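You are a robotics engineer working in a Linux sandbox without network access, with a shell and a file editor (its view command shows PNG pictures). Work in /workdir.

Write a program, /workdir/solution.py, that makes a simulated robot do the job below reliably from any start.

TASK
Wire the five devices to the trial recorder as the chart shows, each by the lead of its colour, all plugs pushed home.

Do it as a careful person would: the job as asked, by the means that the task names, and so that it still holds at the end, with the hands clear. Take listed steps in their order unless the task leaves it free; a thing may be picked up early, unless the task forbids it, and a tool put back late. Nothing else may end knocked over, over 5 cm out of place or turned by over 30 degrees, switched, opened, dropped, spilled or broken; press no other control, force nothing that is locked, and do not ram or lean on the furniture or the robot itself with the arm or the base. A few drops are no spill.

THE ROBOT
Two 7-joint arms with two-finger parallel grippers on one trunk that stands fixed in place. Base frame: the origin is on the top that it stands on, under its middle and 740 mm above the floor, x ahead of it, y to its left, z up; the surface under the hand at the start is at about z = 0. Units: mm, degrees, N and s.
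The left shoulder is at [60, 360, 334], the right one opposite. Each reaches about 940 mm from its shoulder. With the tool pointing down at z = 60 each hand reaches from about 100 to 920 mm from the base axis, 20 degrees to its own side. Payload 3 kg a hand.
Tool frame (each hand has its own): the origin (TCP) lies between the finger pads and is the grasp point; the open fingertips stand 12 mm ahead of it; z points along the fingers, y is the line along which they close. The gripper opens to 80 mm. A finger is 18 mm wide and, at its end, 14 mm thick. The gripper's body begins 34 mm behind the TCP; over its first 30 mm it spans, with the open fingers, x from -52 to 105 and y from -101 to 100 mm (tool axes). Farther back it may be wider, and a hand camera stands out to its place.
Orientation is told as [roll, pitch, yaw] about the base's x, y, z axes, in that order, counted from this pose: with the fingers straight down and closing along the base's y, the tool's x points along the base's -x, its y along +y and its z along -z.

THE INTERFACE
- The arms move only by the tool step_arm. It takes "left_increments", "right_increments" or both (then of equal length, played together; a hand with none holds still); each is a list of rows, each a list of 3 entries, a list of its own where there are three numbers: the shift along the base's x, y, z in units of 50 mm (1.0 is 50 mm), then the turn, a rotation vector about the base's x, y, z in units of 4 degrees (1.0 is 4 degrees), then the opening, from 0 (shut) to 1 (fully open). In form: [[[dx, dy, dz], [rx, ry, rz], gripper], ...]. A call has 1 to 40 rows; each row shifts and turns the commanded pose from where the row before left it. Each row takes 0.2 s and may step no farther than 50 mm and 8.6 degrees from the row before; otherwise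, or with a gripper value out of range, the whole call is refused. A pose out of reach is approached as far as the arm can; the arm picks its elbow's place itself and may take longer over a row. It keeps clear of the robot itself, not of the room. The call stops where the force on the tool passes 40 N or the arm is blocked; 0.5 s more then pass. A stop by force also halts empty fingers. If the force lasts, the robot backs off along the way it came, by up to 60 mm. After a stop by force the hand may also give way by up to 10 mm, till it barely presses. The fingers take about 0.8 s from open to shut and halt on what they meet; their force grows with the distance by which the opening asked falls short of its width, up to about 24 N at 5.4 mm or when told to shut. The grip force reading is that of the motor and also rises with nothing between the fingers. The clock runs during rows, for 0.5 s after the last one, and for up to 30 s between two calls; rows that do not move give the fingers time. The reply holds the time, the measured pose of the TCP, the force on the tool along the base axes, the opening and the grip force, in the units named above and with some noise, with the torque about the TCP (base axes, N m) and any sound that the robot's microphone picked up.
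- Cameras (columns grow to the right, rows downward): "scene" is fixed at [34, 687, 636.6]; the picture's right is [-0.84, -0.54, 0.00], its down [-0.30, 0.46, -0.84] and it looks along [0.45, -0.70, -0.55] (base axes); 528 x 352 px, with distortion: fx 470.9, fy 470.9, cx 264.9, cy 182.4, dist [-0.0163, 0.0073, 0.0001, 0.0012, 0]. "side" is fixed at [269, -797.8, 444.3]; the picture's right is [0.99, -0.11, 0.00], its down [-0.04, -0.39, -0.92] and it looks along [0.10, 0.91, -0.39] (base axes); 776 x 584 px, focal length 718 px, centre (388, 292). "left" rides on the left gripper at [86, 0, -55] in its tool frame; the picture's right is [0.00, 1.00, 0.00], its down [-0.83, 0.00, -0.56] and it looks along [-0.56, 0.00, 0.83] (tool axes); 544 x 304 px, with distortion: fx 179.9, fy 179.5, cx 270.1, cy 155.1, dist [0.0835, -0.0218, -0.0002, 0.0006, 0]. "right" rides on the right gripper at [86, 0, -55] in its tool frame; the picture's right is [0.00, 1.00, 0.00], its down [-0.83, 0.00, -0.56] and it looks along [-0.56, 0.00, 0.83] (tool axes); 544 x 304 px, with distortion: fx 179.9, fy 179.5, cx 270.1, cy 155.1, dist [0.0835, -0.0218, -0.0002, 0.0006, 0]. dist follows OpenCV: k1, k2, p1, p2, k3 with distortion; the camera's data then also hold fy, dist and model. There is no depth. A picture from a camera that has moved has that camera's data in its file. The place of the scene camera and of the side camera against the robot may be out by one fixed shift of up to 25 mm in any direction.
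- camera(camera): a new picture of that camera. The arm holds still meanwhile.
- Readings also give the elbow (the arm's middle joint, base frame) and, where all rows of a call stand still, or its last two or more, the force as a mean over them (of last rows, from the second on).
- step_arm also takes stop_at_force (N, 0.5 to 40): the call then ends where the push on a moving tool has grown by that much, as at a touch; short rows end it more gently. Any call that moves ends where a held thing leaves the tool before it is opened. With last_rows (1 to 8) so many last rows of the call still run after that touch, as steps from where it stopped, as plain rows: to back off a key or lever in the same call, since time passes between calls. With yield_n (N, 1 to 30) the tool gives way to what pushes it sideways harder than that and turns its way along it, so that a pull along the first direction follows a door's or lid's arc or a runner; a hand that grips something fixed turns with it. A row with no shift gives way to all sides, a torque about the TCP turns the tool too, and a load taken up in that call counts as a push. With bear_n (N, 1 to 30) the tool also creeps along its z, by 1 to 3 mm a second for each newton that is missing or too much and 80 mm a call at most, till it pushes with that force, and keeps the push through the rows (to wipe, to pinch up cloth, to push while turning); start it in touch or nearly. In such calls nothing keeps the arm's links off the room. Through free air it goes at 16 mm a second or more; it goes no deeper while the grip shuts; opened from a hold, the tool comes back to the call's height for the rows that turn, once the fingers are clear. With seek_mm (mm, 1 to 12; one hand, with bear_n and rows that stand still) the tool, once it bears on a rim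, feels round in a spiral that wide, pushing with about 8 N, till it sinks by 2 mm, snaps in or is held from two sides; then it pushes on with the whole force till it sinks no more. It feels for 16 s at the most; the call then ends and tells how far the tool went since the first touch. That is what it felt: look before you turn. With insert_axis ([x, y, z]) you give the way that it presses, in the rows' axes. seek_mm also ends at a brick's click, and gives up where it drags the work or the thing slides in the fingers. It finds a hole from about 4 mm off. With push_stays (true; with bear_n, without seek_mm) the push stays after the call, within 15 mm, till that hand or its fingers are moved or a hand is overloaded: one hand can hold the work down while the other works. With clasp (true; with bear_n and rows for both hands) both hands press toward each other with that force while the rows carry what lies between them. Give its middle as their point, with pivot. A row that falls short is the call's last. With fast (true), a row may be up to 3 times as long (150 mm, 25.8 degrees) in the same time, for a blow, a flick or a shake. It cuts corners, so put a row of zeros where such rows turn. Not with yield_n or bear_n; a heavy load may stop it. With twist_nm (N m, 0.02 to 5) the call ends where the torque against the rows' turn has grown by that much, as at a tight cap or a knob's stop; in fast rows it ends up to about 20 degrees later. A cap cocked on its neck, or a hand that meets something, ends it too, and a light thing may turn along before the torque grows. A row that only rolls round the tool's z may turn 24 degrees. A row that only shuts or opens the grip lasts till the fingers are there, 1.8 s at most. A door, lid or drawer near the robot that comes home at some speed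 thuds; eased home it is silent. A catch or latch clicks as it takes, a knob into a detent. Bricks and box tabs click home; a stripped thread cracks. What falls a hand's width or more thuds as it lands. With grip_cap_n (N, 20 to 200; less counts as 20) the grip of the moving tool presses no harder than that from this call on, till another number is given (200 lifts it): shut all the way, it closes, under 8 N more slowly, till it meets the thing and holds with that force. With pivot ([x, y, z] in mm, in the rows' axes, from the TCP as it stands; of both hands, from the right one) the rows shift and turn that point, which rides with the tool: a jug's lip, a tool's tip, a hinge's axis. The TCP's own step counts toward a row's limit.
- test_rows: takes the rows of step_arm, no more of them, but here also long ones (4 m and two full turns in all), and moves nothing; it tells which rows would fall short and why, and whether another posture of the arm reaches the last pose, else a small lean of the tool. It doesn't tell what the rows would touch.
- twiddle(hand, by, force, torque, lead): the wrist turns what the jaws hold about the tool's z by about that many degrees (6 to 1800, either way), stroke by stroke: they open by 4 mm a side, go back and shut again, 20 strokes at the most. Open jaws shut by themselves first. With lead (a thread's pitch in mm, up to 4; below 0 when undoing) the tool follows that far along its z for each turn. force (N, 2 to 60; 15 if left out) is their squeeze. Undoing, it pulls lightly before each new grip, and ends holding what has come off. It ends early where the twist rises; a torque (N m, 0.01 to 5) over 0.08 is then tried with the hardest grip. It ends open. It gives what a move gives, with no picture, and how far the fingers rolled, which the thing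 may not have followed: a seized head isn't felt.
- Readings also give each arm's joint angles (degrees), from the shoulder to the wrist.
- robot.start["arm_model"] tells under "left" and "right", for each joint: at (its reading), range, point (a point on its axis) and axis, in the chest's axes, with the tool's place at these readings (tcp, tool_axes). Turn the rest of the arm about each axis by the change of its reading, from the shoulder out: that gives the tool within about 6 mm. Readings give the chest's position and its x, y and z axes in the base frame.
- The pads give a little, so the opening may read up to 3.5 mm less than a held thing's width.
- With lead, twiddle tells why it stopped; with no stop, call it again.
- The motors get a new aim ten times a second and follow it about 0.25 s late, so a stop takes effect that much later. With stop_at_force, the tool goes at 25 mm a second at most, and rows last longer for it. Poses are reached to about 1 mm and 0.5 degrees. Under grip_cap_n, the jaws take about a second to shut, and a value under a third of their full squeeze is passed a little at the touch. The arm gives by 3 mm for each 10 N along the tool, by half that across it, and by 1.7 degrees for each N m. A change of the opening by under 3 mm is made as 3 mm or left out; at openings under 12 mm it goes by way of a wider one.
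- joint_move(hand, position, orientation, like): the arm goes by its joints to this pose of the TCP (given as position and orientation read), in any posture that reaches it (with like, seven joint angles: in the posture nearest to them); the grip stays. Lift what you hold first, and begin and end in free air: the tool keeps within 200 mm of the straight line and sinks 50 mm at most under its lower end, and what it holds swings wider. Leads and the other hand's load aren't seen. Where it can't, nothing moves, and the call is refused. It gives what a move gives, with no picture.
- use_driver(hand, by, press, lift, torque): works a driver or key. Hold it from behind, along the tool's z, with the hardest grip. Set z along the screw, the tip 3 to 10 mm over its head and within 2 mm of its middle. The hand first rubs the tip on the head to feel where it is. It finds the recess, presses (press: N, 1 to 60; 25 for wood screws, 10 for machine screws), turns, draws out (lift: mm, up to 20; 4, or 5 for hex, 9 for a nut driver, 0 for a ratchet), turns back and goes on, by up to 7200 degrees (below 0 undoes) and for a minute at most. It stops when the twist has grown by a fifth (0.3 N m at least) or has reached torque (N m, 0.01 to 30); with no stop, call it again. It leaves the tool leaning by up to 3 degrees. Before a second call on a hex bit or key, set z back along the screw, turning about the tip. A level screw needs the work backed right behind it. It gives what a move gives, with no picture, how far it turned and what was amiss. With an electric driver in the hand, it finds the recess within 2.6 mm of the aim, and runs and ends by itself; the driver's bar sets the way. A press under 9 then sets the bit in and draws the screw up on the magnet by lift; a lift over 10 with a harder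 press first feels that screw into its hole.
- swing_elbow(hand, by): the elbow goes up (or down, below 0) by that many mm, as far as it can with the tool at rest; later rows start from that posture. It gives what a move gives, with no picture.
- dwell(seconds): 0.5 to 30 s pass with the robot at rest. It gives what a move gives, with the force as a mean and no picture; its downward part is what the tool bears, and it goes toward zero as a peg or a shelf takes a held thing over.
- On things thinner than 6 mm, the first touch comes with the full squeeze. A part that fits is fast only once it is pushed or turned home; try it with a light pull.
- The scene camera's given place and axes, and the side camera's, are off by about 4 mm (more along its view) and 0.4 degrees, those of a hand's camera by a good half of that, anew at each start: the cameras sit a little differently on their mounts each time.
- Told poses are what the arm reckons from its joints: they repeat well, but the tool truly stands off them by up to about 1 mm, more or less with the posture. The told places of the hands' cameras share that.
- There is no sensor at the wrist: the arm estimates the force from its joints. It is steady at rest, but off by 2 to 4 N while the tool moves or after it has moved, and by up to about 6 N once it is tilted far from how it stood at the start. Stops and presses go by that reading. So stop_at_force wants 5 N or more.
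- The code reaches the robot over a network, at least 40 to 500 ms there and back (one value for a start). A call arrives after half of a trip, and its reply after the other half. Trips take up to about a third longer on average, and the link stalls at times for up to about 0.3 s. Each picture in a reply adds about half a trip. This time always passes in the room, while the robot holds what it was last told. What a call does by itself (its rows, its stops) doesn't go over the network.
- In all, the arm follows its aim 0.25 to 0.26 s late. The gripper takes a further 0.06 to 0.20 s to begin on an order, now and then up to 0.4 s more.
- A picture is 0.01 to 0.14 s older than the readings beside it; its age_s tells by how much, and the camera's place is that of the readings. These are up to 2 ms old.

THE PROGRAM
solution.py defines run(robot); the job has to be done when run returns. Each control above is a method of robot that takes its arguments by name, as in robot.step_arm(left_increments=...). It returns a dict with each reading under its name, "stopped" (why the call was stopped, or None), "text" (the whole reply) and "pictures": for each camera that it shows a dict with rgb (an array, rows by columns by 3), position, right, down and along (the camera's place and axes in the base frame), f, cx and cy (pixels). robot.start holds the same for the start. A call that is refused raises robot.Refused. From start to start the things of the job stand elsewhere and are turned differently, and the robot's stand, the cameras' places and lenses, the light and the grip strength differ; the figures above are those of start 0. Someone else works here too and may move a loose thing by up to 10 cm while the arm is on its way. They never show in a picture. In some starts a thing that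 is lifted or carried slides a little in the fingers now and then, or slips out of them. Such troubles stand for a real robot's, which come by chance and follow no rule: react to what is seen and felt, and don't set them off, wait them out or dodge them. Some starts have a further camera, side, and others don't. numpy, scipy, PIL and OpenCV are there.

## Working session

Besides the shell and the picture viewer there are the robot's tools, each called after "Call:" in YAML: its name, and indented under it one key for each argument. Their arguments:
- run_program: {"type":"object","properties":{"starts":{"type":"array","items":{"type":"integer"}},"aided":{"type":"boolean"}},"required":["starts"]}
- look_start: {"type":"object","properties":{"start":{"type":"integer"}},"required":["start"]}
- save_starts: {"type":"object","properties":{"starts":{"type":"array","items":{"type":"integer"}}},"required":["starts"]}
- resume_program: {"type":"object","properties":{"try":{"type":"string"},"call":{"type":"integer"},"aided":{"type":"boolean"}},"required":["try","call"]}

Start 0 reads:
t: 0.0
left_position: [568.7, 254.4, 357.8]
left_orientation: [0.0, 0.0, 0.0]
left_ft_force: [0.0, 0.0, 0.0]
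left_wrist_torque: [0.0, 0.0, 0.0]
left_grip_width: 80.0
left_gripper_force: 0.0
left_joint angles: [5.5, -5.9, 6.0, 121.5, 0.7, 64.4, 11.2]
left_elbow: [108.1, 347.0, 657.2]
right_position: [520.0, -196.6, 283.7]
right_orientation: [0.0, 0.0, 0.0]
right_ft_force: [0.0, 0.0, 0.0]
right_wrist_torque: [0.0, 0.0, 0.0]
right_grip_width: 80.0
right_gripper_force: 0.0
right_joint angles: [14.2, -6.8, 5.3, 134.1, 0.8, 52.7, 18.9]
right_elbow: [101.0, -342.0, 658.0]
chest position: [-0.0, 0.1, 334.2]
chest axes: [[1.0, 0.0, 0.0], [0.0, 1.0, 0.0], [0.0, 0.0, 1.0]]
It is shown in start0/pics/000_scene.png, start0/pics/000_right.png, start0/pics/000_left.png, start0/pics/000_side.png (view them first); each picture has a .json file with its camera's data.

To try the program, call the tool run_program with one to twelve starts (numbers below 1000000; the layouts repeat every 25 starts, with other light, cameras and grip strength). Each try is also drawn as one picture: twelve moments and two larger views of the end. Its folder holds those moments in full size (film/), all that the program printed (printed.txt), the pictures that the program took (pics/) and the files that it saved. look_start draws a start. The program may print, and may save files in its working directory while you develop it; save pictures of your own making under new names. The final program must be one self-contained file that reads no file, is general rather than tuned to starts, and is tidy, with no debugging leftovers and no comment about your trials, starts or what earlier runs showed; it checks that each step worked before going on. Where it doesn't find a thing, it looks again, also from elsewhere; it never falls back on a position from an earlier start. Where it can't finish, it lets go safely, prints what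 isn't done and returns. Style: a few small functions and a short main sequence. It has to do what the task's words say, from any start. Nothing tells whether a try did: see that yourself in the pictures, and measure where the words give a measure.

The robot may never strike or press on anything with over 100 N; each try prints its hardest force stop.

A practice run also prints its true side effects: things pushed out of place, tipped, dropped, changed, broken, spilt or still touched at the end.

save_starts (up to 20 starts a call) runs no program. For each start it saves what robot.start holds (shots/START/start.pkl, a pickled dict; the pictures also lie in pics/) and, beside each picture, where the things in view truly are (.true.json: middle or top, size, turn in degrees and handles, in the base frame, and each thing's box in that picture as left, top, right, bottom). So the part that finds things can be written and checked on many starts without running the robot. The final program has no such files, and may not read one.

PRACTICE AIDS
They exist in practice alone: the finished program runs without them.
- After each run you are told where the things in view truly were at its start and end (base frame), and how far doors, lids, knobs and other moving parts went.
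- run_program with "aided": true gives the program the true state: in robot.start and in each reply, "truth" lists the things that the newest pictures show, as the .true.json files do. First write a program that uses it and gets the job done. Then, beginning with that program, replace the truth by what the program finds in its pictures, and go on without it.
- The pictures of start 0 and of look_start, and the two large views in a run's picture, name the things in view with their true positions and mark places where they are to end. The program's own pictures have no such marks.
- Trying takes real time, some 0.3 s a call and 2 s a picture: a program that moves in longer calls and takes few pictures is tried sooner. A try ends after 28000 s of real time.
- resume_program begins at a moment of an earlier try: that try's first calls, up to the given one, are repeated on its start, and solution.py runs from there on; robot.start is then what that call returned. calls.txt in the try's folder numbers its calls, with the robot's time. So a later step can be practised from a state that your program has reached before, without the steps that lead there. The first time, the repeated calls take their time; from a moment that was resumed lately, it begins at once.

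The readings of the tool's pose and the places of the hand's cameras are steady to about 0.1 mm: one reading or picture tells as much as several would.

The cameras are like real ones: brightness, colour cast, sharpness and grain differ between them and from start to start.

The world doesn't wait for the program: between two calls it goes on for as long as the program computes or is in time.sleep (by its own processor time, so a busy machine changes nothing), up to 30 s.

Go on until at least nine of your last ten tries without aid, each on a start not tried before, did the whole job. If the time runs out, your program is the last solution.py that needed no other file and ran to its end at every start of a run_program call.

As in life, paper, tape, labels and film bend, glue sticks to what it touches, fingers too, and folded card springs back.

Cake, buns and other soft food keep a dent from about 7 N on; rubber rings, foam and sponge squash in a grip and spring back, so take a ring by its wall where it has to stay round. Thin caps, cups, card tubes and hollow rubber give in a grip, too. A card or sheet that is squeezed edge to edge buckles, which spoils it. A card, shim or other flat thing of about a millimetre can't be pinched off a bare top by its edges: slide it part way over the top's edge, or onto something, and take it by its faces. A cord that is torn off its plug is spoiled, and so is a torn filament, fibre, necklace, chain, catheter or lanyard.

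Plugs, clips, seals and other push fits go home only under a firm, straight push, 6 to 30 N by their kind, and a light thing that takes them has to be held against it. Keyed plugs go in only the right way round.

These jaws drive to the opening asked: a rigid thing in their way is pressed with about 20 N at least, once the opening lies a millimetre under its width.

```bash
cd /workdir; ls -laR . | head -50; cat start0/pics/*.json; nproc; free -g; python3 -c "import cv2, numpy, scipy; print(cv2.__version__, numpy.__version__, scipy.__version__)"; python3 --version
```

```text
.:
total 16
drwxr-xr-x  4 agent agent 4096 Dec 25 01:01 .
drwxr-xr-x 22 root  root  4096 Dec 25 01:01 ..
drwxr-xr-x  2 agent agent 4096 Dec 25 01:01 pics
drwxr-xr-x  3 agent agent 4096 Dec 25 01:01 start0

./pics:
total 8
drwxr-xr-x 2 agent agent 4096 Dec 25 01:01 .
drwxr-xr-x 4 agent agent 4096 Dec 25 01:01 ..

./start0:
total 12
drwxr-xr-x 3 agent agent 4096 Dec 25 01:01 .
drwxr-xr-x 4 agent agent 4096 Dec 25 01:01 ..
drwxr-xr-x 2 agent agent 4096 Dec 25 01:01 pics

./start0/pics:
total 1324
drwxr-xr-x 2 agent agent   4096 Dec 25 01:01 .
drwxr-xr-x 3 agent agent   4096 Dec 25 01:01 ..
-rw-r--r-- 1 agent agent    269 Jan  1  1970 000_left.json
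-rw-r--r-- 1 agent agent 228323 Jan  1  1970 000_left.png
-rw-r--r-- 1 agent agent    272 Jan  1  1970 000_right.json
-rw-r--r-- 1 agent agent 203314 Jan  1  1970 000_right.png
-rw-r--r-- 1 agent agent    270 Jan  1  1970 000_scene.json
-rw-r--r-- 1 agent agent 326982 Jan  1  1970 000_scene.png
-rw-r--r-- 1 agent agent    194 Jan  1  1970 000_side.json
-rw-r--r-- 1 agent agent 568943 Jan  1  1970 000_side.png
{"position": [483.6, 255.7, 413.2], "right": [0.0003, 1.0, 0.0013], "down": [0.8271, -0.0009, 0.5621], "along": [0.562, 0.0009, -0.8271], "f": 179.9, "cx": 270.1, "cy": 155.1, "fy": 179.5, "dist": [0.0835, -0.0218, -0.0002, 0.0006, 0], "model": "radial", "age_s": 0.04}{"position": [433.2, -196.2, 338.5], "right": [-0.0002, 1.0, 0.0012], "down": [0.8272, -0.0006, 0.5619], "along": [0.5619, 0.001, -0.8272], "f": 179.9, "cx": 270.1, "cy": 155.1, "fy": 179.5, "dist": [0.0835, -0.0218, -0.0002, 0.0006, 0], "model": "radial", "age_s": 0.023}{"position": [34.0, 687.0, 636.6], "right": [-0.8414, -0.5404, 0.0], "down": [-0.2972, 0.4628, -0.8352], "along": [0.4513, -0.7027, -0.55], "f": 470.9, "cx": 264.9, "cy": 182.4, "fy": 470.9, "dist": [-0.0163, 0.0073, 0.0001, 0.0012, 0], "model": "radial", "age_s": 0.03}{"position": [269.0, -797.8, 444.3], "right": [0.9935, -0.114, 0.0], "down": [-0.0446, -0.3883, -0.9205], "along": [0.105, 0.9145, -0.3908], "f": 718.5, "cx": 388.0, "cy": 292.0, "age_s": 0.046}2
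               total        used        free      shared  buff/cache   available
Mem:               3           0           3           0           0           3
Swap:              0           0           0
4.12.0 2.3.5 1.16.1
Python 3.13.15
```

View /workdir/start0/pics/000_scene.png

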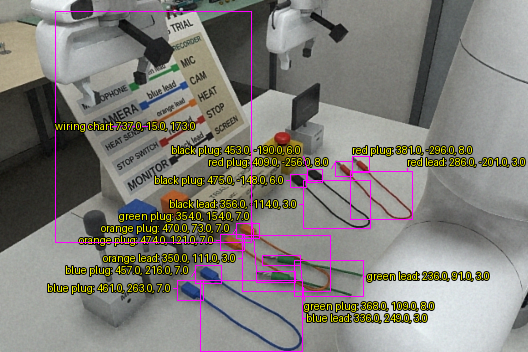

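View /workdir/start0/pics/000_side.png

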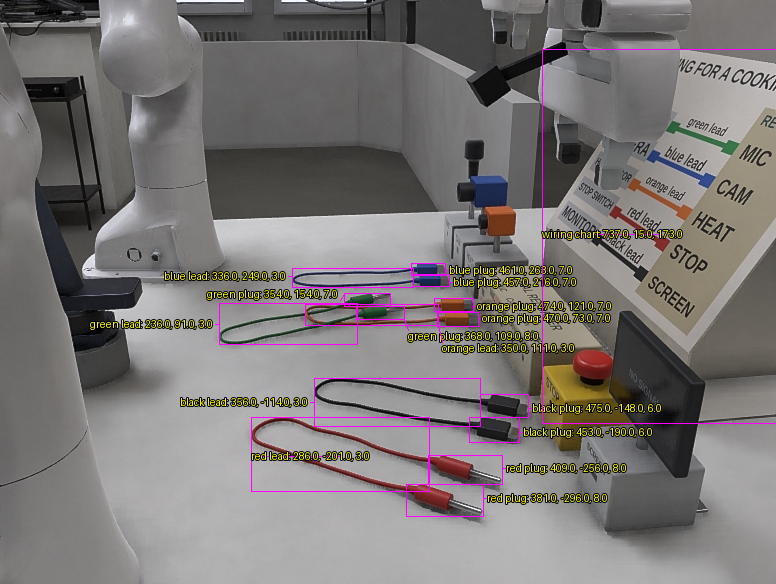

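View /workdir/start0/pics/000_left.png

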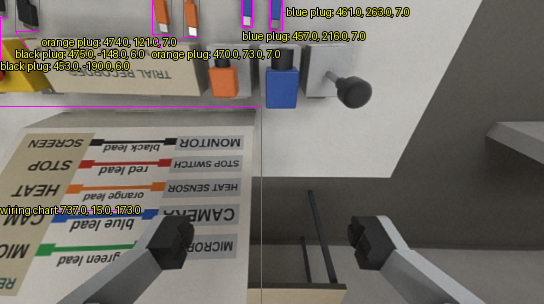

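View /workdir/start0/pics/000_right.png

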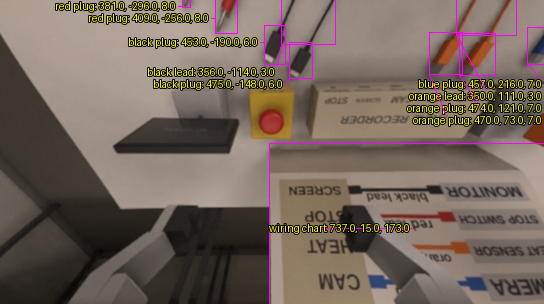

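Call:
save_starts:
  starts: [0,1,2,3,4,5,6,7,8,9,10,11]

```text
shots/0: start.pkl, pics/000_scene.true.json, pics/000_right.true.json, pics/000_left.true.json, pics/000_side.true.json
shots/1: start.pkl, pics/000_scene.true.json, pics/000_right.true.json, pics/000_left.true.json, pics/000_side.true.json
shots/2: start.pkl, pics/000_scene.true.json, pics/000_right.true.json, pics/000_left.true.json, pics/000_side.true.json
shots/3: start.pkl, pics/000_scene.true.json, pics/000_right.true.json, pics/000_left.true.json, pics/000_side.true.json
shots/4: start.pkl, pics/000_scene.true.json, pics/000_right.true.json, pics/000_left.true.json, pics/000_side.true.json
shots/5: start.pkl, pics/000_scene.true.json, pics/000_right.true.json, pics/000_left.true.json, pics/000_side.true.json
shots/6: start.pkl, pics/000_scene.true.json, pics/000_right.true.json, pics/000_left.true.json, pics/000_side.true.json
shots/7: start.pkl, pics/000_scene.true.json, pics/000_right.true.json, pics/000_left.true.json, pics/000_side.true.json
shots/8: start.pkl, pics/000_scene.true.json, pics/000_right.true.json, pics/000_left.true.json, pics/000_side.true.json
shots/9: start.pkl, pics/000_scene.true.json, pics/000_right.true.json, pics/000_left.true.json, pics/000_side.true.json
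shots/10: start.pkl, pics/000_scene.true.json, pics/000_right.true.json, pics/000_left.true.json, pics/000_side.true.json
shots/11: start.pkl, pics/000_scene.true.json, pics/000_right.true.json, pics/000_left.true.json, pics/000_side.true.json
```

Call:
look_start:
  start: 1

```text
t: 0.0
left_position: [514.4, 382.6, 282.0]
left_orientation: [0.0, 0.0, 0.0]
left_ft_force: [0.0, 0.0, 0.0]
left_wrist_torque: [0.0, 0.0, 0.0]
left_grip_width: 79.9
left_gripper_force: 0.0
left_joint angles: [-3.8, -12.3, 1.0, 140.3, 0.3, 52.0, -3.1]
left_elbow: [73.2, 360.2, 659.9]
right_position: [635.3, -116.8, 285.8]
right_orientation: [0.0, 0.0, -0.1]
right_ft_force: [0.0, 0.0, 0.0]
right_wrist_torque: [0.0, 0.0, 0.0]
right_grip_width: 79.9
right_gripper_force: 0.1
right_joint angles: [19.5, 15.5, 3.8, 105.0, -1.2, 59.6, 23.8]
right_elbow: [213.1, -300.1, 616.0]
chest position: [0.2, 0.1, 334.0]
chest axes: [[1.0, 0.0, 0.0], [0.0, 1.0, 0.0], [0.0, 0.0, 1.0]]
pictures: runs/002_start1/pics/000_scene.png, runs/002_start1/pics/000_right.png, runs/002_start1/pics/000_left.png, runs/002_start1/pics/000_side.png
```

```bash
cd /workdir; ls shots/0 shots/0/pics; cat shots/0/pics/000_scene.true.json; echo; python3 -c "
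import pickle
d=pickle.load(open('shots/0/start.pkl','rb'))
for k,v in d.items():
    if k=='pictures':
        for c,p in v.items():
            print(c,{a:(b if a!='rgb' else b.shape) for a,b in p.items()})
    else: print(k,v)
"
```

```text
shots/0:
pics
start.pkl

shots/0/pics:
000_left.json
000_left.png
000_left.true.json
000_right.json
000_right.png
000_right.true.json
000_scene.json
000_scene.png
000_scene.true.json
000_side.json
000_side.png
000_side.true.json
{"time_s": 0.0, "things": [{"name": "green lead", "centre": [236.0, 91.0, 3.0], "corners": [[322.0, 142.0, 7.0], [154.0, 82.0, 2.0], [164.0, 49.0, 2.0], [336.0, 98.0, 9.0]], "top_z": 9.0, "box": [294, 260, 363, 296]}, {"name": "green plug", "centre": [354.0, 154.0, 7.0], "size": [15.0, 15.0, 72.0], "yaw": -71.0, "tilt": 90, "foot_top_z": [-1.0, 16.0], "box": [256, 271, 295, 282]}, {"name": "green plug", "centre": [368.0, 109.0, 8.0], "size": [15.0, 15.0, 72.0], "yaw": -72.0, "tilt": 88, "foot_top_z": [-1.0, 17.0], "box": [262, 255, 300, 265]}, {"name": "blue lead", "centre": [336.0, 249.0, 3.0], "corners": [[255.0, 272.0, 2.0], [251.0, 243.0, 2.0], [432.0, 217.0, 7.0], [436.0, 265.0, 7.0]], "top_z": 7.0, "box": [200, 280, 302, 351]}, {"name": "blue plug", "centre": [461.0, 263.0, 7.0], "size": [17.0, 14.0, 55.0], "yaw": -94.0, "tilt": 90, "foot_top_z": [0.0, 14.0], "box": [177, 280, 203, 300]}, {"name": "blue plug", "centre": [457.0, 216.0, 7.0], "size": [17.0, 14.0, 55.0], "yaw": -94.0, "tilt": 90, "foot_top_z": [0.0, 14.0], "box": [195, 265, 221, 283]}, {"name": "orange lead", "centre": [350.0, 111.0, 3.0], "corners": [[272.0, 138.0, 6.0], [271.0, 101.0, 4.0], [445.0, 76.0, 7.0], [448.0, 124.0, 7.0]], "top_z": 7.0, "box": [242, 235, 330, 291]}, {"name": "orange plug", "centre": [474.0, 121.0, 7.0], "size":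 [17.0, 14.0, 55.0], "yaw": -96.0, "tilt": 90, "foot_top_z": [0.0, 14.0], "box": [220, 234, 244, 250]}, {"name": "orange plug", "centre": [470.0, 73.0, 7.0], "size": [17.0, 14.0, 55.0], "yaw": -97.0, "tilt": 90, "foot_top_z": [0.0, 14.0], "box": [236, 223, 259, 238]}, {"name": "red lead", "centre": [286.0, -201.0, 3.0], "corners": [[232.0, -140.0, 2.0], [208.0, -168.0, 2.0], [353.0, -277.0, 7.0], [381.0, -237.0, 7.0]], "top_z": 7.0, "box": [350, 171, 412, 219]}, {"name": "red plug", "centre": [409.0, -256.0, 8.0], "size": [15.0, 15.0, 72.0], "yaw": -124.0, "tilt": 90, "foot_top_z": [0.0, 15.0], "box": [335, 161, 352, 176]}, {"name": "red plug", "centre": [381.0, -296.0, 8.0], "size": [15.0, 15.0, 72.0], "yaw": -124.0, "tilt": 90, "foot_top_z": [0.0, 15.0], "box": [352, 156, 369, 172]}, {"name": "black lead", "centre": [356.0, -114.0, 3.0], "corners": [[291.0, -65.0, 2.0], [274.0, -96.0, 2.0], [432.0, -180.0, 6.0], [454.0, -137.0, 6.0]], "top_z": 6.0, "box": [303, 180, 370, 228]}, {"name": "black plug", "centre": [475.0, -148.0, 6.0], "size": [21.0, 12.0, 51.0], "yaw": -117.0, "tilt": 90, "foot_top_z": [0.0, 12.0], "box": [290, 174, 306, 187]}, {"name": "black plug", "centre": [453.0, -190.0, 6.0], "size": [21.0, 12.0, 51.0], "yaw": -117.0, "tilt": 90, "foot_top_z": [0.0, 12.0], "box": [307, 169, 322, 182]}, {"name": "wiring chart", "centre": [737.0, 15.0, 173.0], "size": [420.0, 194.0, 345.0], "yaw": -89.0, "tilt": 0, "foot_top_z": [0.0, 345.0], "box": [55, 11, 251, 242]}]}
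stopped None
text t: 0.0
left_position: [568.7, 254.4, 357.8]
left_orientation: [0.0, 0.0, 0.0]
left_ft_force: [0.0, 0.0, 0.0]
left_wrist_torque: [0.0, 0.0, 0.0]
left_grip_width: 80.0
left_gripper_force: 0.0
left_joint angles: [5.5, -5.9, 6.0, 121.5, 0.7, 64.4, 11.2]
left_elbow: [108.1, 347.0, 657.2]
right_position: [520.0, -196.6, 283.7]
right_orientation: [0.0, 0.0, 0.0]
right_ft_force: [0.0, 0.0, 0.0]
right_wrist_torque: [0.0, 0.0, 0.0]
right_grip_width: 80.0
right_gripper_force: 0.0
right_joint angles: [14.2, -6.8, 5.3, 134.1, 0.8, 52.7, 18.9]
right_elbow: [101.0, -342.0, 658.0]
chest position: [-0.0, 0.1, 334.2]
chest axes: [[1.0, 0.0, 0.0], [0.0, 1.0, 0.0], [0.0, 0.0, 1.0]]
t 0.0
left_position [568.7, 254.4, 357.8]
left_orientation [0.0, 0.0, 0.0]
left_ft_force [0.0, 0.0, 0.0]
left_wrist_torque [0.0, 0.0, 0.0]
left_grip_width 80.0
left_gripper_force 0.0
left_joint angles [5.5, -5.9, 6.0, 121.5, 0.7, 64.4, 11.2]
left_elbow [108.1, 347.0, 657.2]
right_position [520.0, -196.6, 283.7]
right_orientation [0.0, 0.0, 0.0]
right_ft_force [0.0, 0.0, 0.0]
right_wrist_torque [0.0, 0.0, 0.0]
right_grip_width 80.0
right_gripper_force 0.0
right_joint angles [14.2, -6.8, 5.3, 134.1, 0.8, 52.7, 18.9]
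right_elbow [101.0, -342.0, 658.0]
chest position [-0.0, 0.1, 334.2]
chest axes [[1.0, 0.0, 0.0], [0.0, 1.0, 0.0], [0.0, 0.0, 1.0]]
scene {'position': array([ 34. , 687. , 636.6]), 'right': array([-0.8414, -0.5404,  0.    ]), 'down': array([-0.2972,  0.4628, -0.8352]), 'along': array([ 0.4513, -0.7027, -0.55  ]), 'f': 470.9, 'cx': 264.9, 'cy': 182.4, 'fy': 470.9, 'dist': array([-0.0163,  0.0073,  0.0001,  0.0012,  0.    ]), 'model': 'radial', 'age_s': 0.03, 'rgb': (352, 528, 3)}
right {'position': array([ 433.2, -196.2,  338.5]), 'right': array([-2.0e-04,  1.0e+00,  1.2e-03]), 'down': array([ 8.272e-01, -6.000e-04,  5.619e-01]), 'along': array([ 0.5619,  0.001 , -0.8272]), 'f': 179.9, 'cx': 270.1, 'cy': 155.1, 'fy': 179.5, 'dist': array([ 0.0835, -0.0218, -0.0002,  0.0006,  0.    ]), 'model': 'radial', 'age_s': 0.023, 'rgb': (304, 544, 3)}
left {'position': array([483.6, 255.7, 413.2]), 'right': array([3.0e-04, 1.0e+00, 1.3e-03]), 'down': array([ 0.8271, -0.0009,  0.5621]), 'along': array([ 0.562 ,  0.0009, -0.8271]), 'f': 179.9, 'cx': 270.1, 'cy': 155.1, 'fy': 179.5, 'dist': array([ 0.0835, -0.0218, -0.0002,  0.0006,  0.    ]), 'model': 'radial', 'age_s': 0.04, 'rgb': (304, 544, 3)}
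side {'position': array([ 269. , -797.8,  444.3]), 'right': array([ 0.9935, -0.114 ,  0.    ]), 'down': array([-0.0446, -0.3883, -0.9205]), 'along': array([ 0.105 ,  0.9145, -0.3908]), 'f': 718.5, 'cx': 388.0, 'cy': 292.0, 'age_s': 0.046, 'rgb': (584, 776, 3)}
arm_model {'left': {'at': [5.47, -5.91, 6.04, 121.54, 0.7, 64.37, 11.19], 'range': [[-164.0, 164.0], [-99.0, 99.0], [-164.0, 164.0], [6.0, 174.0], [-164.0, 164.0], [-33.0, 179.0], [-209.0, 119.0]], 'point': [[60.0, 360.0, 0.0], [60.0, 360.0, 0.0], [27.6, 363.1, 314.4], [108.0, 346.7, 322.8], [482.4, 271.7, 230.9], [482.4, 271.7, 230.9], [568.7, 254.6, 123.8]], 'axis': [[0.0, 0.0, -1.0], [0.0954, 0.9954, 0.0], [0.1025, -0.0098, -0.9947], [0.199, 0.9799, 0.0108], [-0.8843, 0.1748, 0.4331], [0.1939, 0.981, -0.0001], [0.0005, 0.0, 1.0]], 'slides': [False, False, False, False, False, False, False], 'tcp': [568.7, 254.6, 23.8], 'tool_axes': [[-1.0, -0.0002, 0.0005], [-0.0002, 1.0, 0.0], [-0.0005, 0.0, -1.0]]}, 'right': {'at': [14.23, -6.81, 5.25, 134.06, 0.79, 52.74, 18.94], 'range': [[-164.0, 164.0], [-99.0, 99.0], [-164.0, 164.0], [6.0, 174.0], [-164.0, 164.0], [-33.0, 179.0], [-209.0, 119.0]], 'point': [[60.0, -360.0, 0.0], [60.0, -360.0, 0.0], [23.7, -369.2, 313.8], [100.9, -341.8, 323.5], [436.7, -225.2, 156.6], [436.7, -225.2, 156.6], [519.9, -196.6, 49.6]], 'axis': [[0.0, 0.0, 1.0], [-0.2458, 0.9693, 0.0], [-0.115, -0.0292, 0.9929], [-0.3329, 0.9429, -0.0109], [0.7525, 0.2587, -0.6056], [-0.3251, 0.9457, 0.0001], [-0.0003, 0.0, -1.0]], 'slides': [False, False, False, False, False, False, False], 'tcp': [519.9, -196.6, -50.4], 'tool_axes': [[-1.0, -0.0005, 0.0003], [-0.0005, 1.0, 0.0], [-0.0003, 0.0, -1.0]]}}
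```

Call:
save_starts:
  starts: [12,13,14,15,16,17,18,19,20,21,22,23,24]

```text
shots/12: start.pkl, pics/000_scene.true.json, pics/000_right.true.json, pics/000_left.true.json, pics/000_side.true.json
shots/13: start.pkl, pics/000_scene.true.json, pics/000_right.true.json, pics/000_left.true.json, pics/000_side.true.json
shots/14: start.pkl, pics/000_scene.true.json, pics/000_right.true.json, pics/000_left.true.json, pics/000_side.true.json
shots/15: start.pkl, pics/000_scene.true.json, pics/000_right.true.json, pics/000_left.true.json, pics/000_side.true.json
shots/16: start.pkl, pics/000_scene.true.json, pics/000_right.true.json, pics/000_left.true.json, pics/000_side.true.json
shots/17: start.pkl, pics/000_scene.true.json, pics/000_right.true.json, pics/000_left.true.json, pics/000_side.true.json
shots/18: start.pkl, pics/000_scene.true.json, pics/000_right.true.json, pics/000_left.true.json, pics/000_side.true.json
shots/19: start.pkl, pics/000_scene.true.json, pics/000_right.true.json, pics/000_left.true.json, pics/000_side.true.json
shots/20: start.pkl, pics/000_scene.true.json, pics/000_right.true.json, pics/000_left.true.json, pics/000_side.true.json
shots/21: start.pkl, pics/000_scene.true.json, pics/000_right.true.json, pics/000_left.true.json, pics/000_side.true.json
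shots/22: start.pkl, pics/000_scene.true.json, pics/000_right.true.json, pics/000_left.true.json, pics/000_side.true.json
shots/23: start.pkl, pics/000_scene.true.json, pics/000_right.true.json, pics/000_left.true.json, pics/000_side.true.json
shots/24: start.pkl, pics/000_scene.true.json, pics/000_right.true.json, pics/000_left.true.json, pics/000_side.true.json
```

```bash
cd /workdir; mkdir -p v; cat > mont.py <<'E'
import cv2, numpy as np, sys, glob
def mont(files, out, cols=3, scale=1.0, labels=None):
    ims=[]
    for i,f in enumerate(files):
        im=cv2.imread(f) if isinstance(f,str) else f
        if im is None: continue
        if scale!=1: im=cv2.resize(im,None,fx=scale,fy=scale,interpolation=cv2.INTER_CUBIC)
        im=im.copy()
        if labels: cv2.putText(im,str(labels[i]),(3,16),0,0.6,(0,255,255),2)
        ims.append(im)
    h=max(i.shape[0] for i in ims); w=max(i.shape[1] for i in ims)
    rows=(len(ims)+cols-1)//cols
    M=np.zeros((rows*h,cols*w,3),np.uint8)
    for k,i in enumerate(ims):
        M[(k//cols)*h:(k//cols)*h+i.shape[0],(k%cols)*w:(k%cols)*w+i.shape[1]]=i
    cv2.imwrite(out,M)
E
python3 -c "
from mont import *
mont([f'shots/{i}/pics/000_scene.png' for i in range(12)],'v/a.png',3,1,list(range(12)))
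mont([f'shots/{i}/pics/000_side.png' for i in range(1,5)],'v/b.png',2,1,list(range(1,5)))
"; ls shots/*/pics/000_side.png | wc -l
```

```text
25
```

View /workdir/v/a.png

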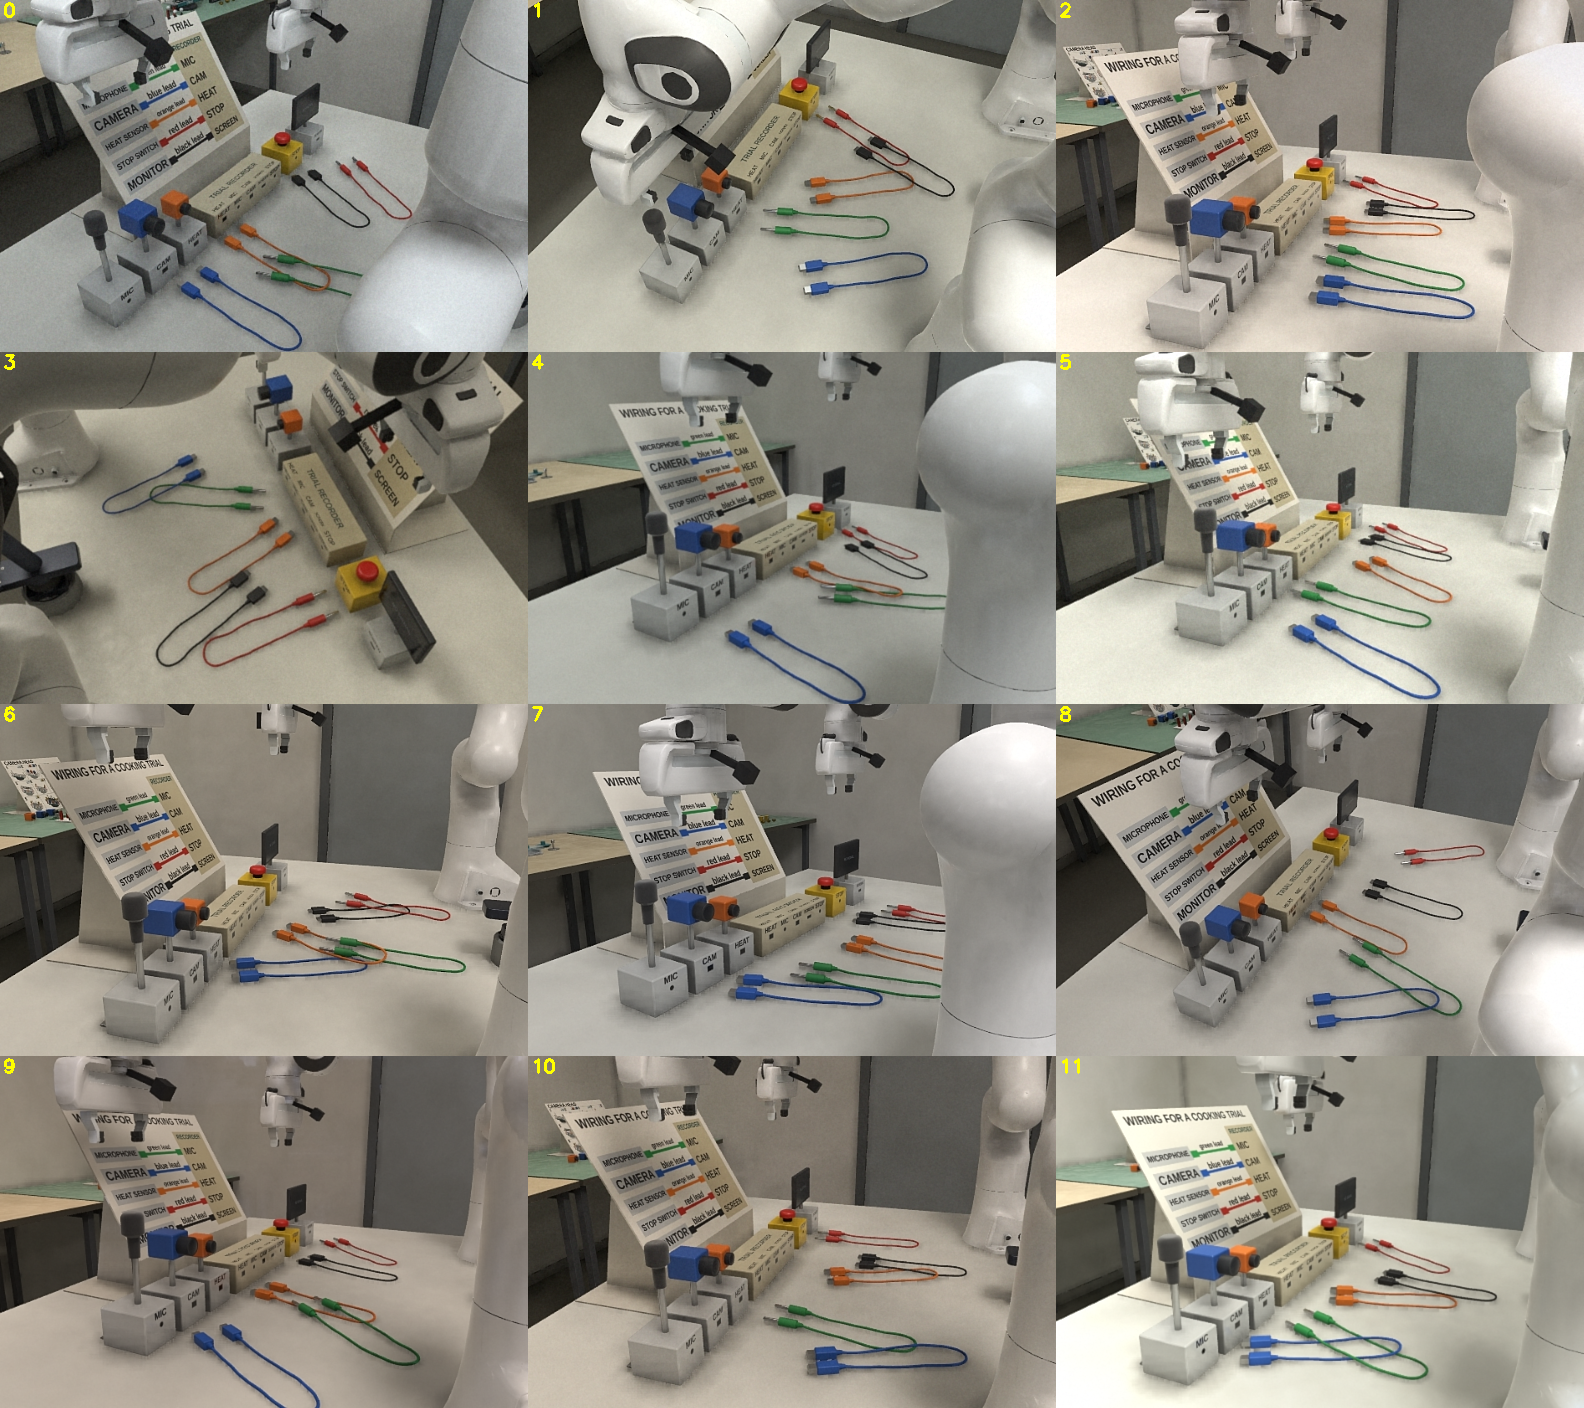

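View /workdir/v/b.png

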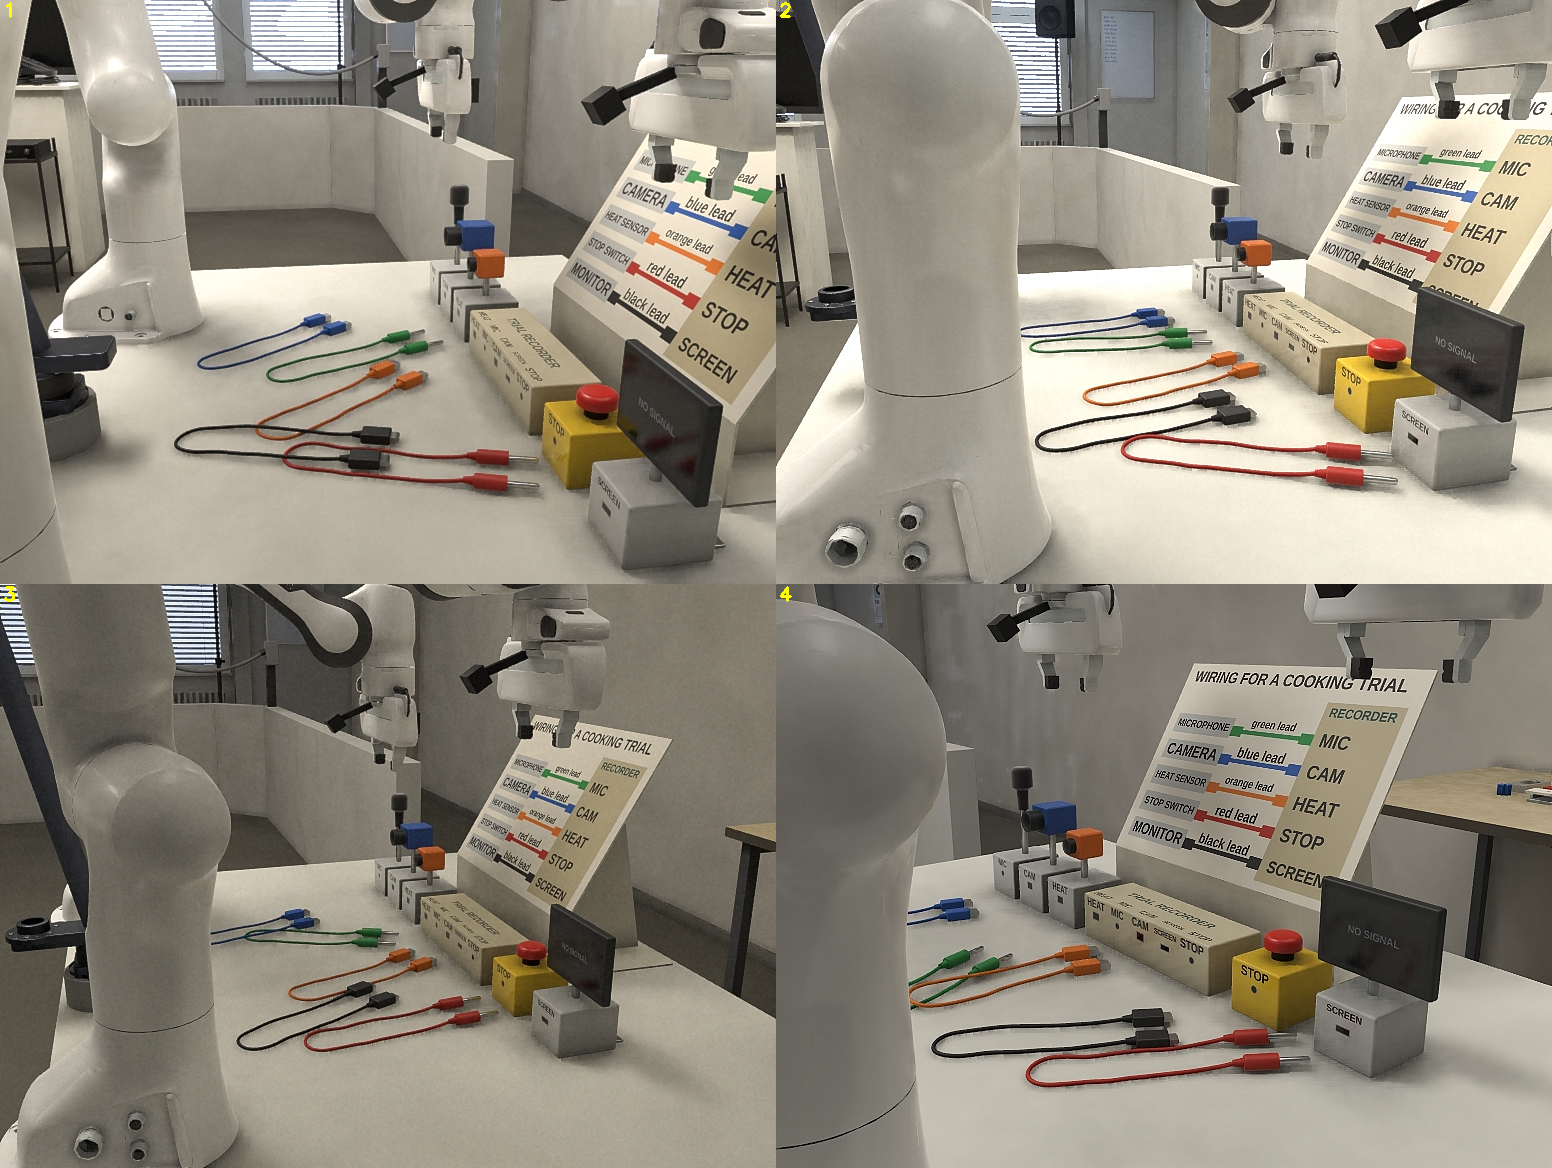

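```bash
cd /workdir; python3 -c "
from mont import *
mont([f'shots/{i}/pics/000_scene.png' for i in range(12,24)],'v/a.png',3,1,list(range(12,24)))
import json,pickle
for i in range(25):
    T={}
    for c in ['scene','side','left','right']:
        for t in json.load(open(f'shots/{i}/pics/000_{c}.true.json'))['things']:
            T[(t['name'],tuple(t['centre']))]=t
    d=pickle.load(open(f'shots/{i}/start.pkl','rb'))
    print(i, ' | '.join(f\"{n.split()[0][:3]} {int(c[0])},{int(c[1])},{int(c[2])} y{int(t['yaw'])+90} t{t['tilt']}\" for (n,c),t in sorted(T.items()) if 'lead' not in n), d['chest position'],d['chest axes'][0])
"
```

```text
0 bla 453,-190,6 y-27 t90 | bla 475,-148,6 y-27 t90 | blu 457,216,7 y-4 t90 | blu 461,263,7 y-4 t90 | gre 354,154,7 y19 t90 | gre 368,109,8 y18 t88 | ora 470,73,7 y-7 t90 | ora 474,121,7 y-6 t90 | red 381,-296,8 y-34 t90 | red 409,-256,8 y-34 t90 | wir 737,15,173 y1 t0 [-0.0, 0.1, 334.2] [1.0, 0.0, 0.0]
1 bla 327,-103,6 y-14 t89 | bla 345,-56,6 y-16 t90 | blu 303,312,7 y35 t90 | blu 331,273,7 y35 t90 | gre 427,226,8 y21 t90 | gre 444,181,8 y21 t90 | ora 378,112,7 y37 t90 | ora 407,74,7 y34 t90 | red 449,-168,8 y-19 t90 | red 465,-124,8 y-17 t90 | wir 733,-17,173 y1 t0 [0.2, 0.1, 334.0] [1.0, 0.0, 0.0]
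2 bla 334,-165,6 y8 t90 | bla 341,-213,6 y7 t90 | blu 340,187,7 y5 t90 | blu 344,139,7 y5 t90 | gre 359,26,8 y-9 t90 | gre 367,73,8 y-9 t90 | ora 390,-46,7 y15 t90 | ora 403,-92,7 y15 t90 | red 401,-366,8 y-27 t90 | red 423,-323,8 y-27 t90 | wir 689,-65,173 y0 t0 [0.1, 0.1, 334.1] [1.0, 0.0, 0.0]
3 bla 339,-93,6 y24 t90 | bla 358,-137,6 y22 t90 | blu 319,250,7 y16 t90 | blu 325,199,7 y17 t89 | gre 411,71,8 y-25 t90 | gre 430,114,8 y-25 t90 | ora 434,8,7 y24 t90 | ora 453,-36,7 y23 t90 | red 452,-176,8 y4 t90 | red 455,-224,8 y4 t90 | wir 735,73,173 y-1 t0 [-0.2, 0.2, 334.0] [1.0, 0.0, 0.0]
4 bla 396,-223,6 y-32 t90 | bla 421,-183,6 y-32 t90 | blu 407,241,7 y-14 t90 | blu 419,287,7 y-14 t90 | gre 341,87,8 y20 t90 | gre 358,42,8 y20 t90 | ora 444,-33,7 y-17 t90 | ora 459,12,7 y-17 t90 | red 455,-325,8 y-33 t90 | red 481,-285,8 y-33 t90 | wir 730,-31,173 y0 t0 [0.1, -0.0, 334.0] [1.0, 0.0, 0.0]
5 bla 429,-200,6 y-20 t90 | bla 443,-154,6 y-15 t90 | blu 396,278,7 y-24 t90 | blu 415,322,7 y-24 t90 | gre 454,147,8 y-12 t90 | gre 464,194,8 y-12 t90 | ora 382,-24,7 y-34 t90 | ora 409,16,7 y-34 t90 | red 421,-317,8 y-38 t90 | red 448,-277,8 y-36 t90 | wir 733,24,173 y2 t0 [0.2, 0.0, 334.1] [1.0, 0.0, 0.0]
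6 bla 363,-106,6 y23 t90 | bla 391,-150,6 y25 t90 | blu 451,191,7 y25 t90 | blu 471,147,7 y25 t90 | gre 315,7,8 y-5 t90 | gre 320,55,8 y-5 t90 | ora 413,-32,7 y-23 t90 | ora 432,12,7 y-23 t90 | red 315,-272,7 y-25 t90 | red 327,-212,8 y-10 t88 | wir 726,17,173 y1 t0 [-0.0, -0.2, 333.9] [1.0, 0.0, 0.0]
7 bla 431,-162,6 y16 t90 | bla 444,-208,6 y16 t90 | blu 440,266,7 y24 t90 | blu 460,223,7 y24 t90 | gre 383,163,8 y14 t90 | gre 394,116,8 y14 t90 | ora 378,-1,7 y1 t90 | ora 379,-49,7 y1 t90 | red 390,-257,8 y5 t90 | red 394,-305,8 y5 t90 | wir 732,52,173 y2 t0 [-0.0, 0.2, 334.1] [1.0, 0.0, 0.0]
8 bla 385,-126,6 y-4 t90 | bla 388,-78,6 y-3 t90 | blu 342,301,7 y33 t90 | blu 368,261,7 y33 t90 | gre 340,96,8 y-15 t90 | gre 352,141,8 y-15 t90 | ora 465,8,7 y-10 t90 | ora 473,55,7 y-10 t90 | red 335,-258,8 y37 t90 | red 364,-296,8 y37 t90 | wir 727,93,173 y-1 t0 [0.1, 0.1, 334.1] [1.0, 0.0, 0.0]
9 bla 441,-167,6 y-15 t90 | bla 454,-121,6 y-15 t90 | blu 434,285,7 y-30 t90 | blu 458,327,7 y-30 t90 | gre 336,110,8 y-34 t88 | gre 366,150,8 y-36 t90 | ora 448,69,7 y-11 t90 | ora 457,117,7 y-11 t90 | red 430,-352,8 y-37 t90 | red 459,-313,8 y-37 t90 | wir 729,41,173 y0 t0 [-0.0, 0.1, 334.1] [1.0, 0.0, 0.0]
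10 bla 335,-99,7 y3 t88 | bla 338,-145,6 y3 t90 | blu 328,296,7 y24 t90 | blu 340,263,7 y24 t90 | gre 427,145,8 y-8 t90 | gre 430,193,8 y-3 t90 | ora 372,1,7 y23 t90 | ora 390,-44,7 y22 t90 | red 455,-237,8 y5 t90 | red 459,-285,8 y5 t90 | wir 736,17,173 y0 t0 [-0.0, -0.0, 334.0] [1.0, 0.0, 0.0]
11 bla 362,-59,6 y-6 t90 | bla 366,-11,6 y-3 t90 | blu 455,351,7 y30 t90 | blu 478,309,7 y29 t90 | gre 430,192,8 y-20 t90 | gre 440,247,8 y-24 t89 | ora 413,114,7 y19 t90 | ora 430,69,7 y19 t90 | red 445,-254,8 y-29 t90 | red 469,-212,8 y-29 t90 | wir 729,43,173 y-1 t0 [-0.1, -0.1, 334.0] [1.0, 0.0, 0.0]
12 bla 345,-119,6 y-24 t90 | bla 365,-75,6 y-24 t90 | blu 435,282,7 y35 t90 | blu 463,243,7 y34 t90 | gre 388,83,8 y-26 t90 | gre 414,123,8 y-20 t88 | ora 451,-90,7 y-1 t90 | ora 452,-42,7 y-1 t90 | red 356,-281,8 y-29 t90 | red 379,-239,8 y-29 t90 | wir 728,11,173 y1 t0 [0.0, -0.0, 333.9] [1.0, 0.0, 0.0]
13 bla 382,-169,6 y1 t90 | bla 383,-217,6 y1 t90 | blu 347,183,7 y33 t90 | blu 373,143,7 y33 t90 | gre 455,15,8 y16 t90 | gre 468,-31,8 y16 t90 | ora 459,-122,7 y27 t90 | ora 481,-165,7 y27 t90 | red 388,-328,8 y14 t90 | red 400,-375,8 y14 t90 | wir 740,-109,173 y0 t0 [0.0, 0.1, 333.8] [1.0, 0.0, 0.0]
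14 bla 383,-88,6 y25 t90 | bla 401,-132,6 y21 t90 | blu 403,338,7 y31 t90 | blu 428,297,7 y31 t90 | gre 436,201,8 y11 t90 | gre 444,154,8 y11 t90 | ora 454,-6,7 y20 t90 | ora 470,-51,7 y20 t90 | red 440,-327,7 y-32 t90 | red 458,-285,7 y-27 t90 | wir 730,-77,173 y0 t0 [-0.1, 0.0, 334.2] [1.0, 0.0, 0.0]
15 bla 387,-250,6 y-8 t90 | bla 396,-205,6 y-2 t90 | blu 309,247,7 y37 t90 | blu 338,209,7 y37 t90 | gre 460,63,8 y-34 t90 | gre 486,103,8 y-34 t90 | ora 448,-80,7 y20 t90 | ora 465,-125,7 y20 t90 | red 351,-365,7 y-29 t90 | red 380,-329,7 y-32 t90 | wir 733,-45,173 y-2 t0 [0.0, 0.0, 334.1] [1.0, 0.0, 0.0]
16 bla 464,-243,6 y-26 t90 | bla 484,-199,6 y-26 t90 | blu 431,215,7 y4 t90 | blu 434,167,7 y4 t90 | gre 422,69,8 y-11 t90 | gre 431,116,8 y-11 t90 | ora 427,21,7 y8 t90 | ora 434,-26,7 y8 t90 | red 420,-381,8 y-19 t90 | red 436,-335,8 y-19 t90 | wir 730,-104,173 y-2 t0 [0.0, -0.1, 333.9] [1.0, 0.0, 0.0]
17 bla 361,-118,6 y-11 t90 | bla 370,-71,6 y-11 t90 | blu 346,311,7 y-27 t90 | blu 368,354,7 y-27 t90 | gre 446,192,8 y31 t90 | gre 471,151,8 y31 t90 | ora 451,-42,7 y13 t90 | ora 462,-89,7 y13 t90 | red 418,-205,8 y-32 t90 | red 444,-164,8 y-32 t90 | wir 736,44,173 y0 t0 [0.2, 0.0, 334.0] [1.0, 0.0, 0.0]
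18 bla 420,-147,6 y30 t90 | bla 446,-189,6 y30 t90 | blu 463,357,7 y25 t90 | blu 483,314,7 y26 t90 | gre 411,153,7 y-3 t90 | gre 413,201,7 y-1 t90 | ora 440,21,7 y-31 t90 | ora 463,63,7 y-25 t90 | red 382,-305,8 y-35 t88 | red 408,-264,8 y-38 t89 | wir 733,0,173 y0 t0 [-0.0, 0.1, 334.1] [1.0, 0.0, 0.0]
19 bla 452,28,6 y13 t90 | bla 462,-19,6 y13 t90 | blu 394,328,7 y-9 t90 | blu 402,375,7 y-9 t90 | gre 387,233,8 y-9 t90 | gre 394,280,8 y-9 t90 | ora 461,118,7 y-6 t90 | ora 466,166,7 y-6 t90 | red 447,-108,8 y33 t90 | red 474,-148,8 y33 t90 | wir 727,68,173 y-1 t0 [0.0, 0.0, 333.9] [1.0, 0.0, 0.0]
20 bla 452,-93,6 y-32 t90 | bla 481,-54,6 y-34 t90 | blu 357,268,7 y-34 t90 | blu 384,308,7 y-34 t90 | gre 432,118,8 y-13 t90 | gre 442,165,8 y-13 t90 | ora 369,-2,7 y-9 t89 | ora 377,52,7 y-6 t90 | red 335,-278,8 y-24 t90 | red 354,-234,8 y-24 t90 | wir 736,32,173 y2 t0 [-0.1, -0.0, 334.0] [1.0, 0.0, 0.0]
21 bla 430,-135,6 y-24 t90 | bla 449,-91,6 y-24 t90 | blu 405,404,7 y20 t90 | blu 421,359,7 y20 t90 | gre 364,230,8 y14 t90 | gre 375,183,8 y14 t90 | ora 406,114,7 y5 t90 | ora 411,66,7 y5 t90 | red 388,-270,8 y-19 t90 | red 404,-225,8 y-19 t90 | wir 740,26,173 y0 t0 [-0.1, 0.1, 334.0] [1.0, 0.0, 0.0]
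22 bla 322,-98,6 y29 t90 | bla 342,-144,7 y31 t88 | blu 459,370,7 y20 t90 | blu 476,325,7 y20 t90 | gre 366,62,8 y-7 t90 | gre 372,110,8 y-7 t90 | ora 409,-64,7 y-22 t90 | ora 427,-20,7 y-22 t90 | red 414,-259,7 y-17 t90 | red 428,-213,7 y-17 t90 | wir 730,5,173 y2 t0 [0.0, -0.2, 333.9] [1.0, 0.0, 0.0]
23 bla 418,-179,6 y-8 t90 | bla 424,-132,6 y-8 t90 | blu 447,222,7 y-28 t90 | blu 469,264,7 y-28 t90 | gre 427,160,8 y21 t90 | gre 445,116,8 y21 t90 | ora 443,-30,7 y2 t90 | ora 445,-78,7 y2 t90 | red 384,-266,8 y20 t90 | red 401,-311,8 y20 t90 | wir 731,10,173 y2 t0 [0.0, 0.1, 333.9] [1.0, 0.0, 0.0]
24 bla 446,-119,6 y-17 t90 | bla 460,-73,6 y-17 t90 | blu 392,324,7 y18 t90 | blu 406,279,7 y17 t90 | gre 392,211,8 y16 t90 | gre 405,165,8 y16 t90 | ora 430,35,7 y-4 t90 | ora 433,83,7 y-4 t90 | red 315,-254,8 y-20 t90 | red 332,-208,8 y-20 t90 | wir 737,14,173 y-2 t0 [-0.1, 0.0, 334.0] [1.0, 0.0, 0.0]
```

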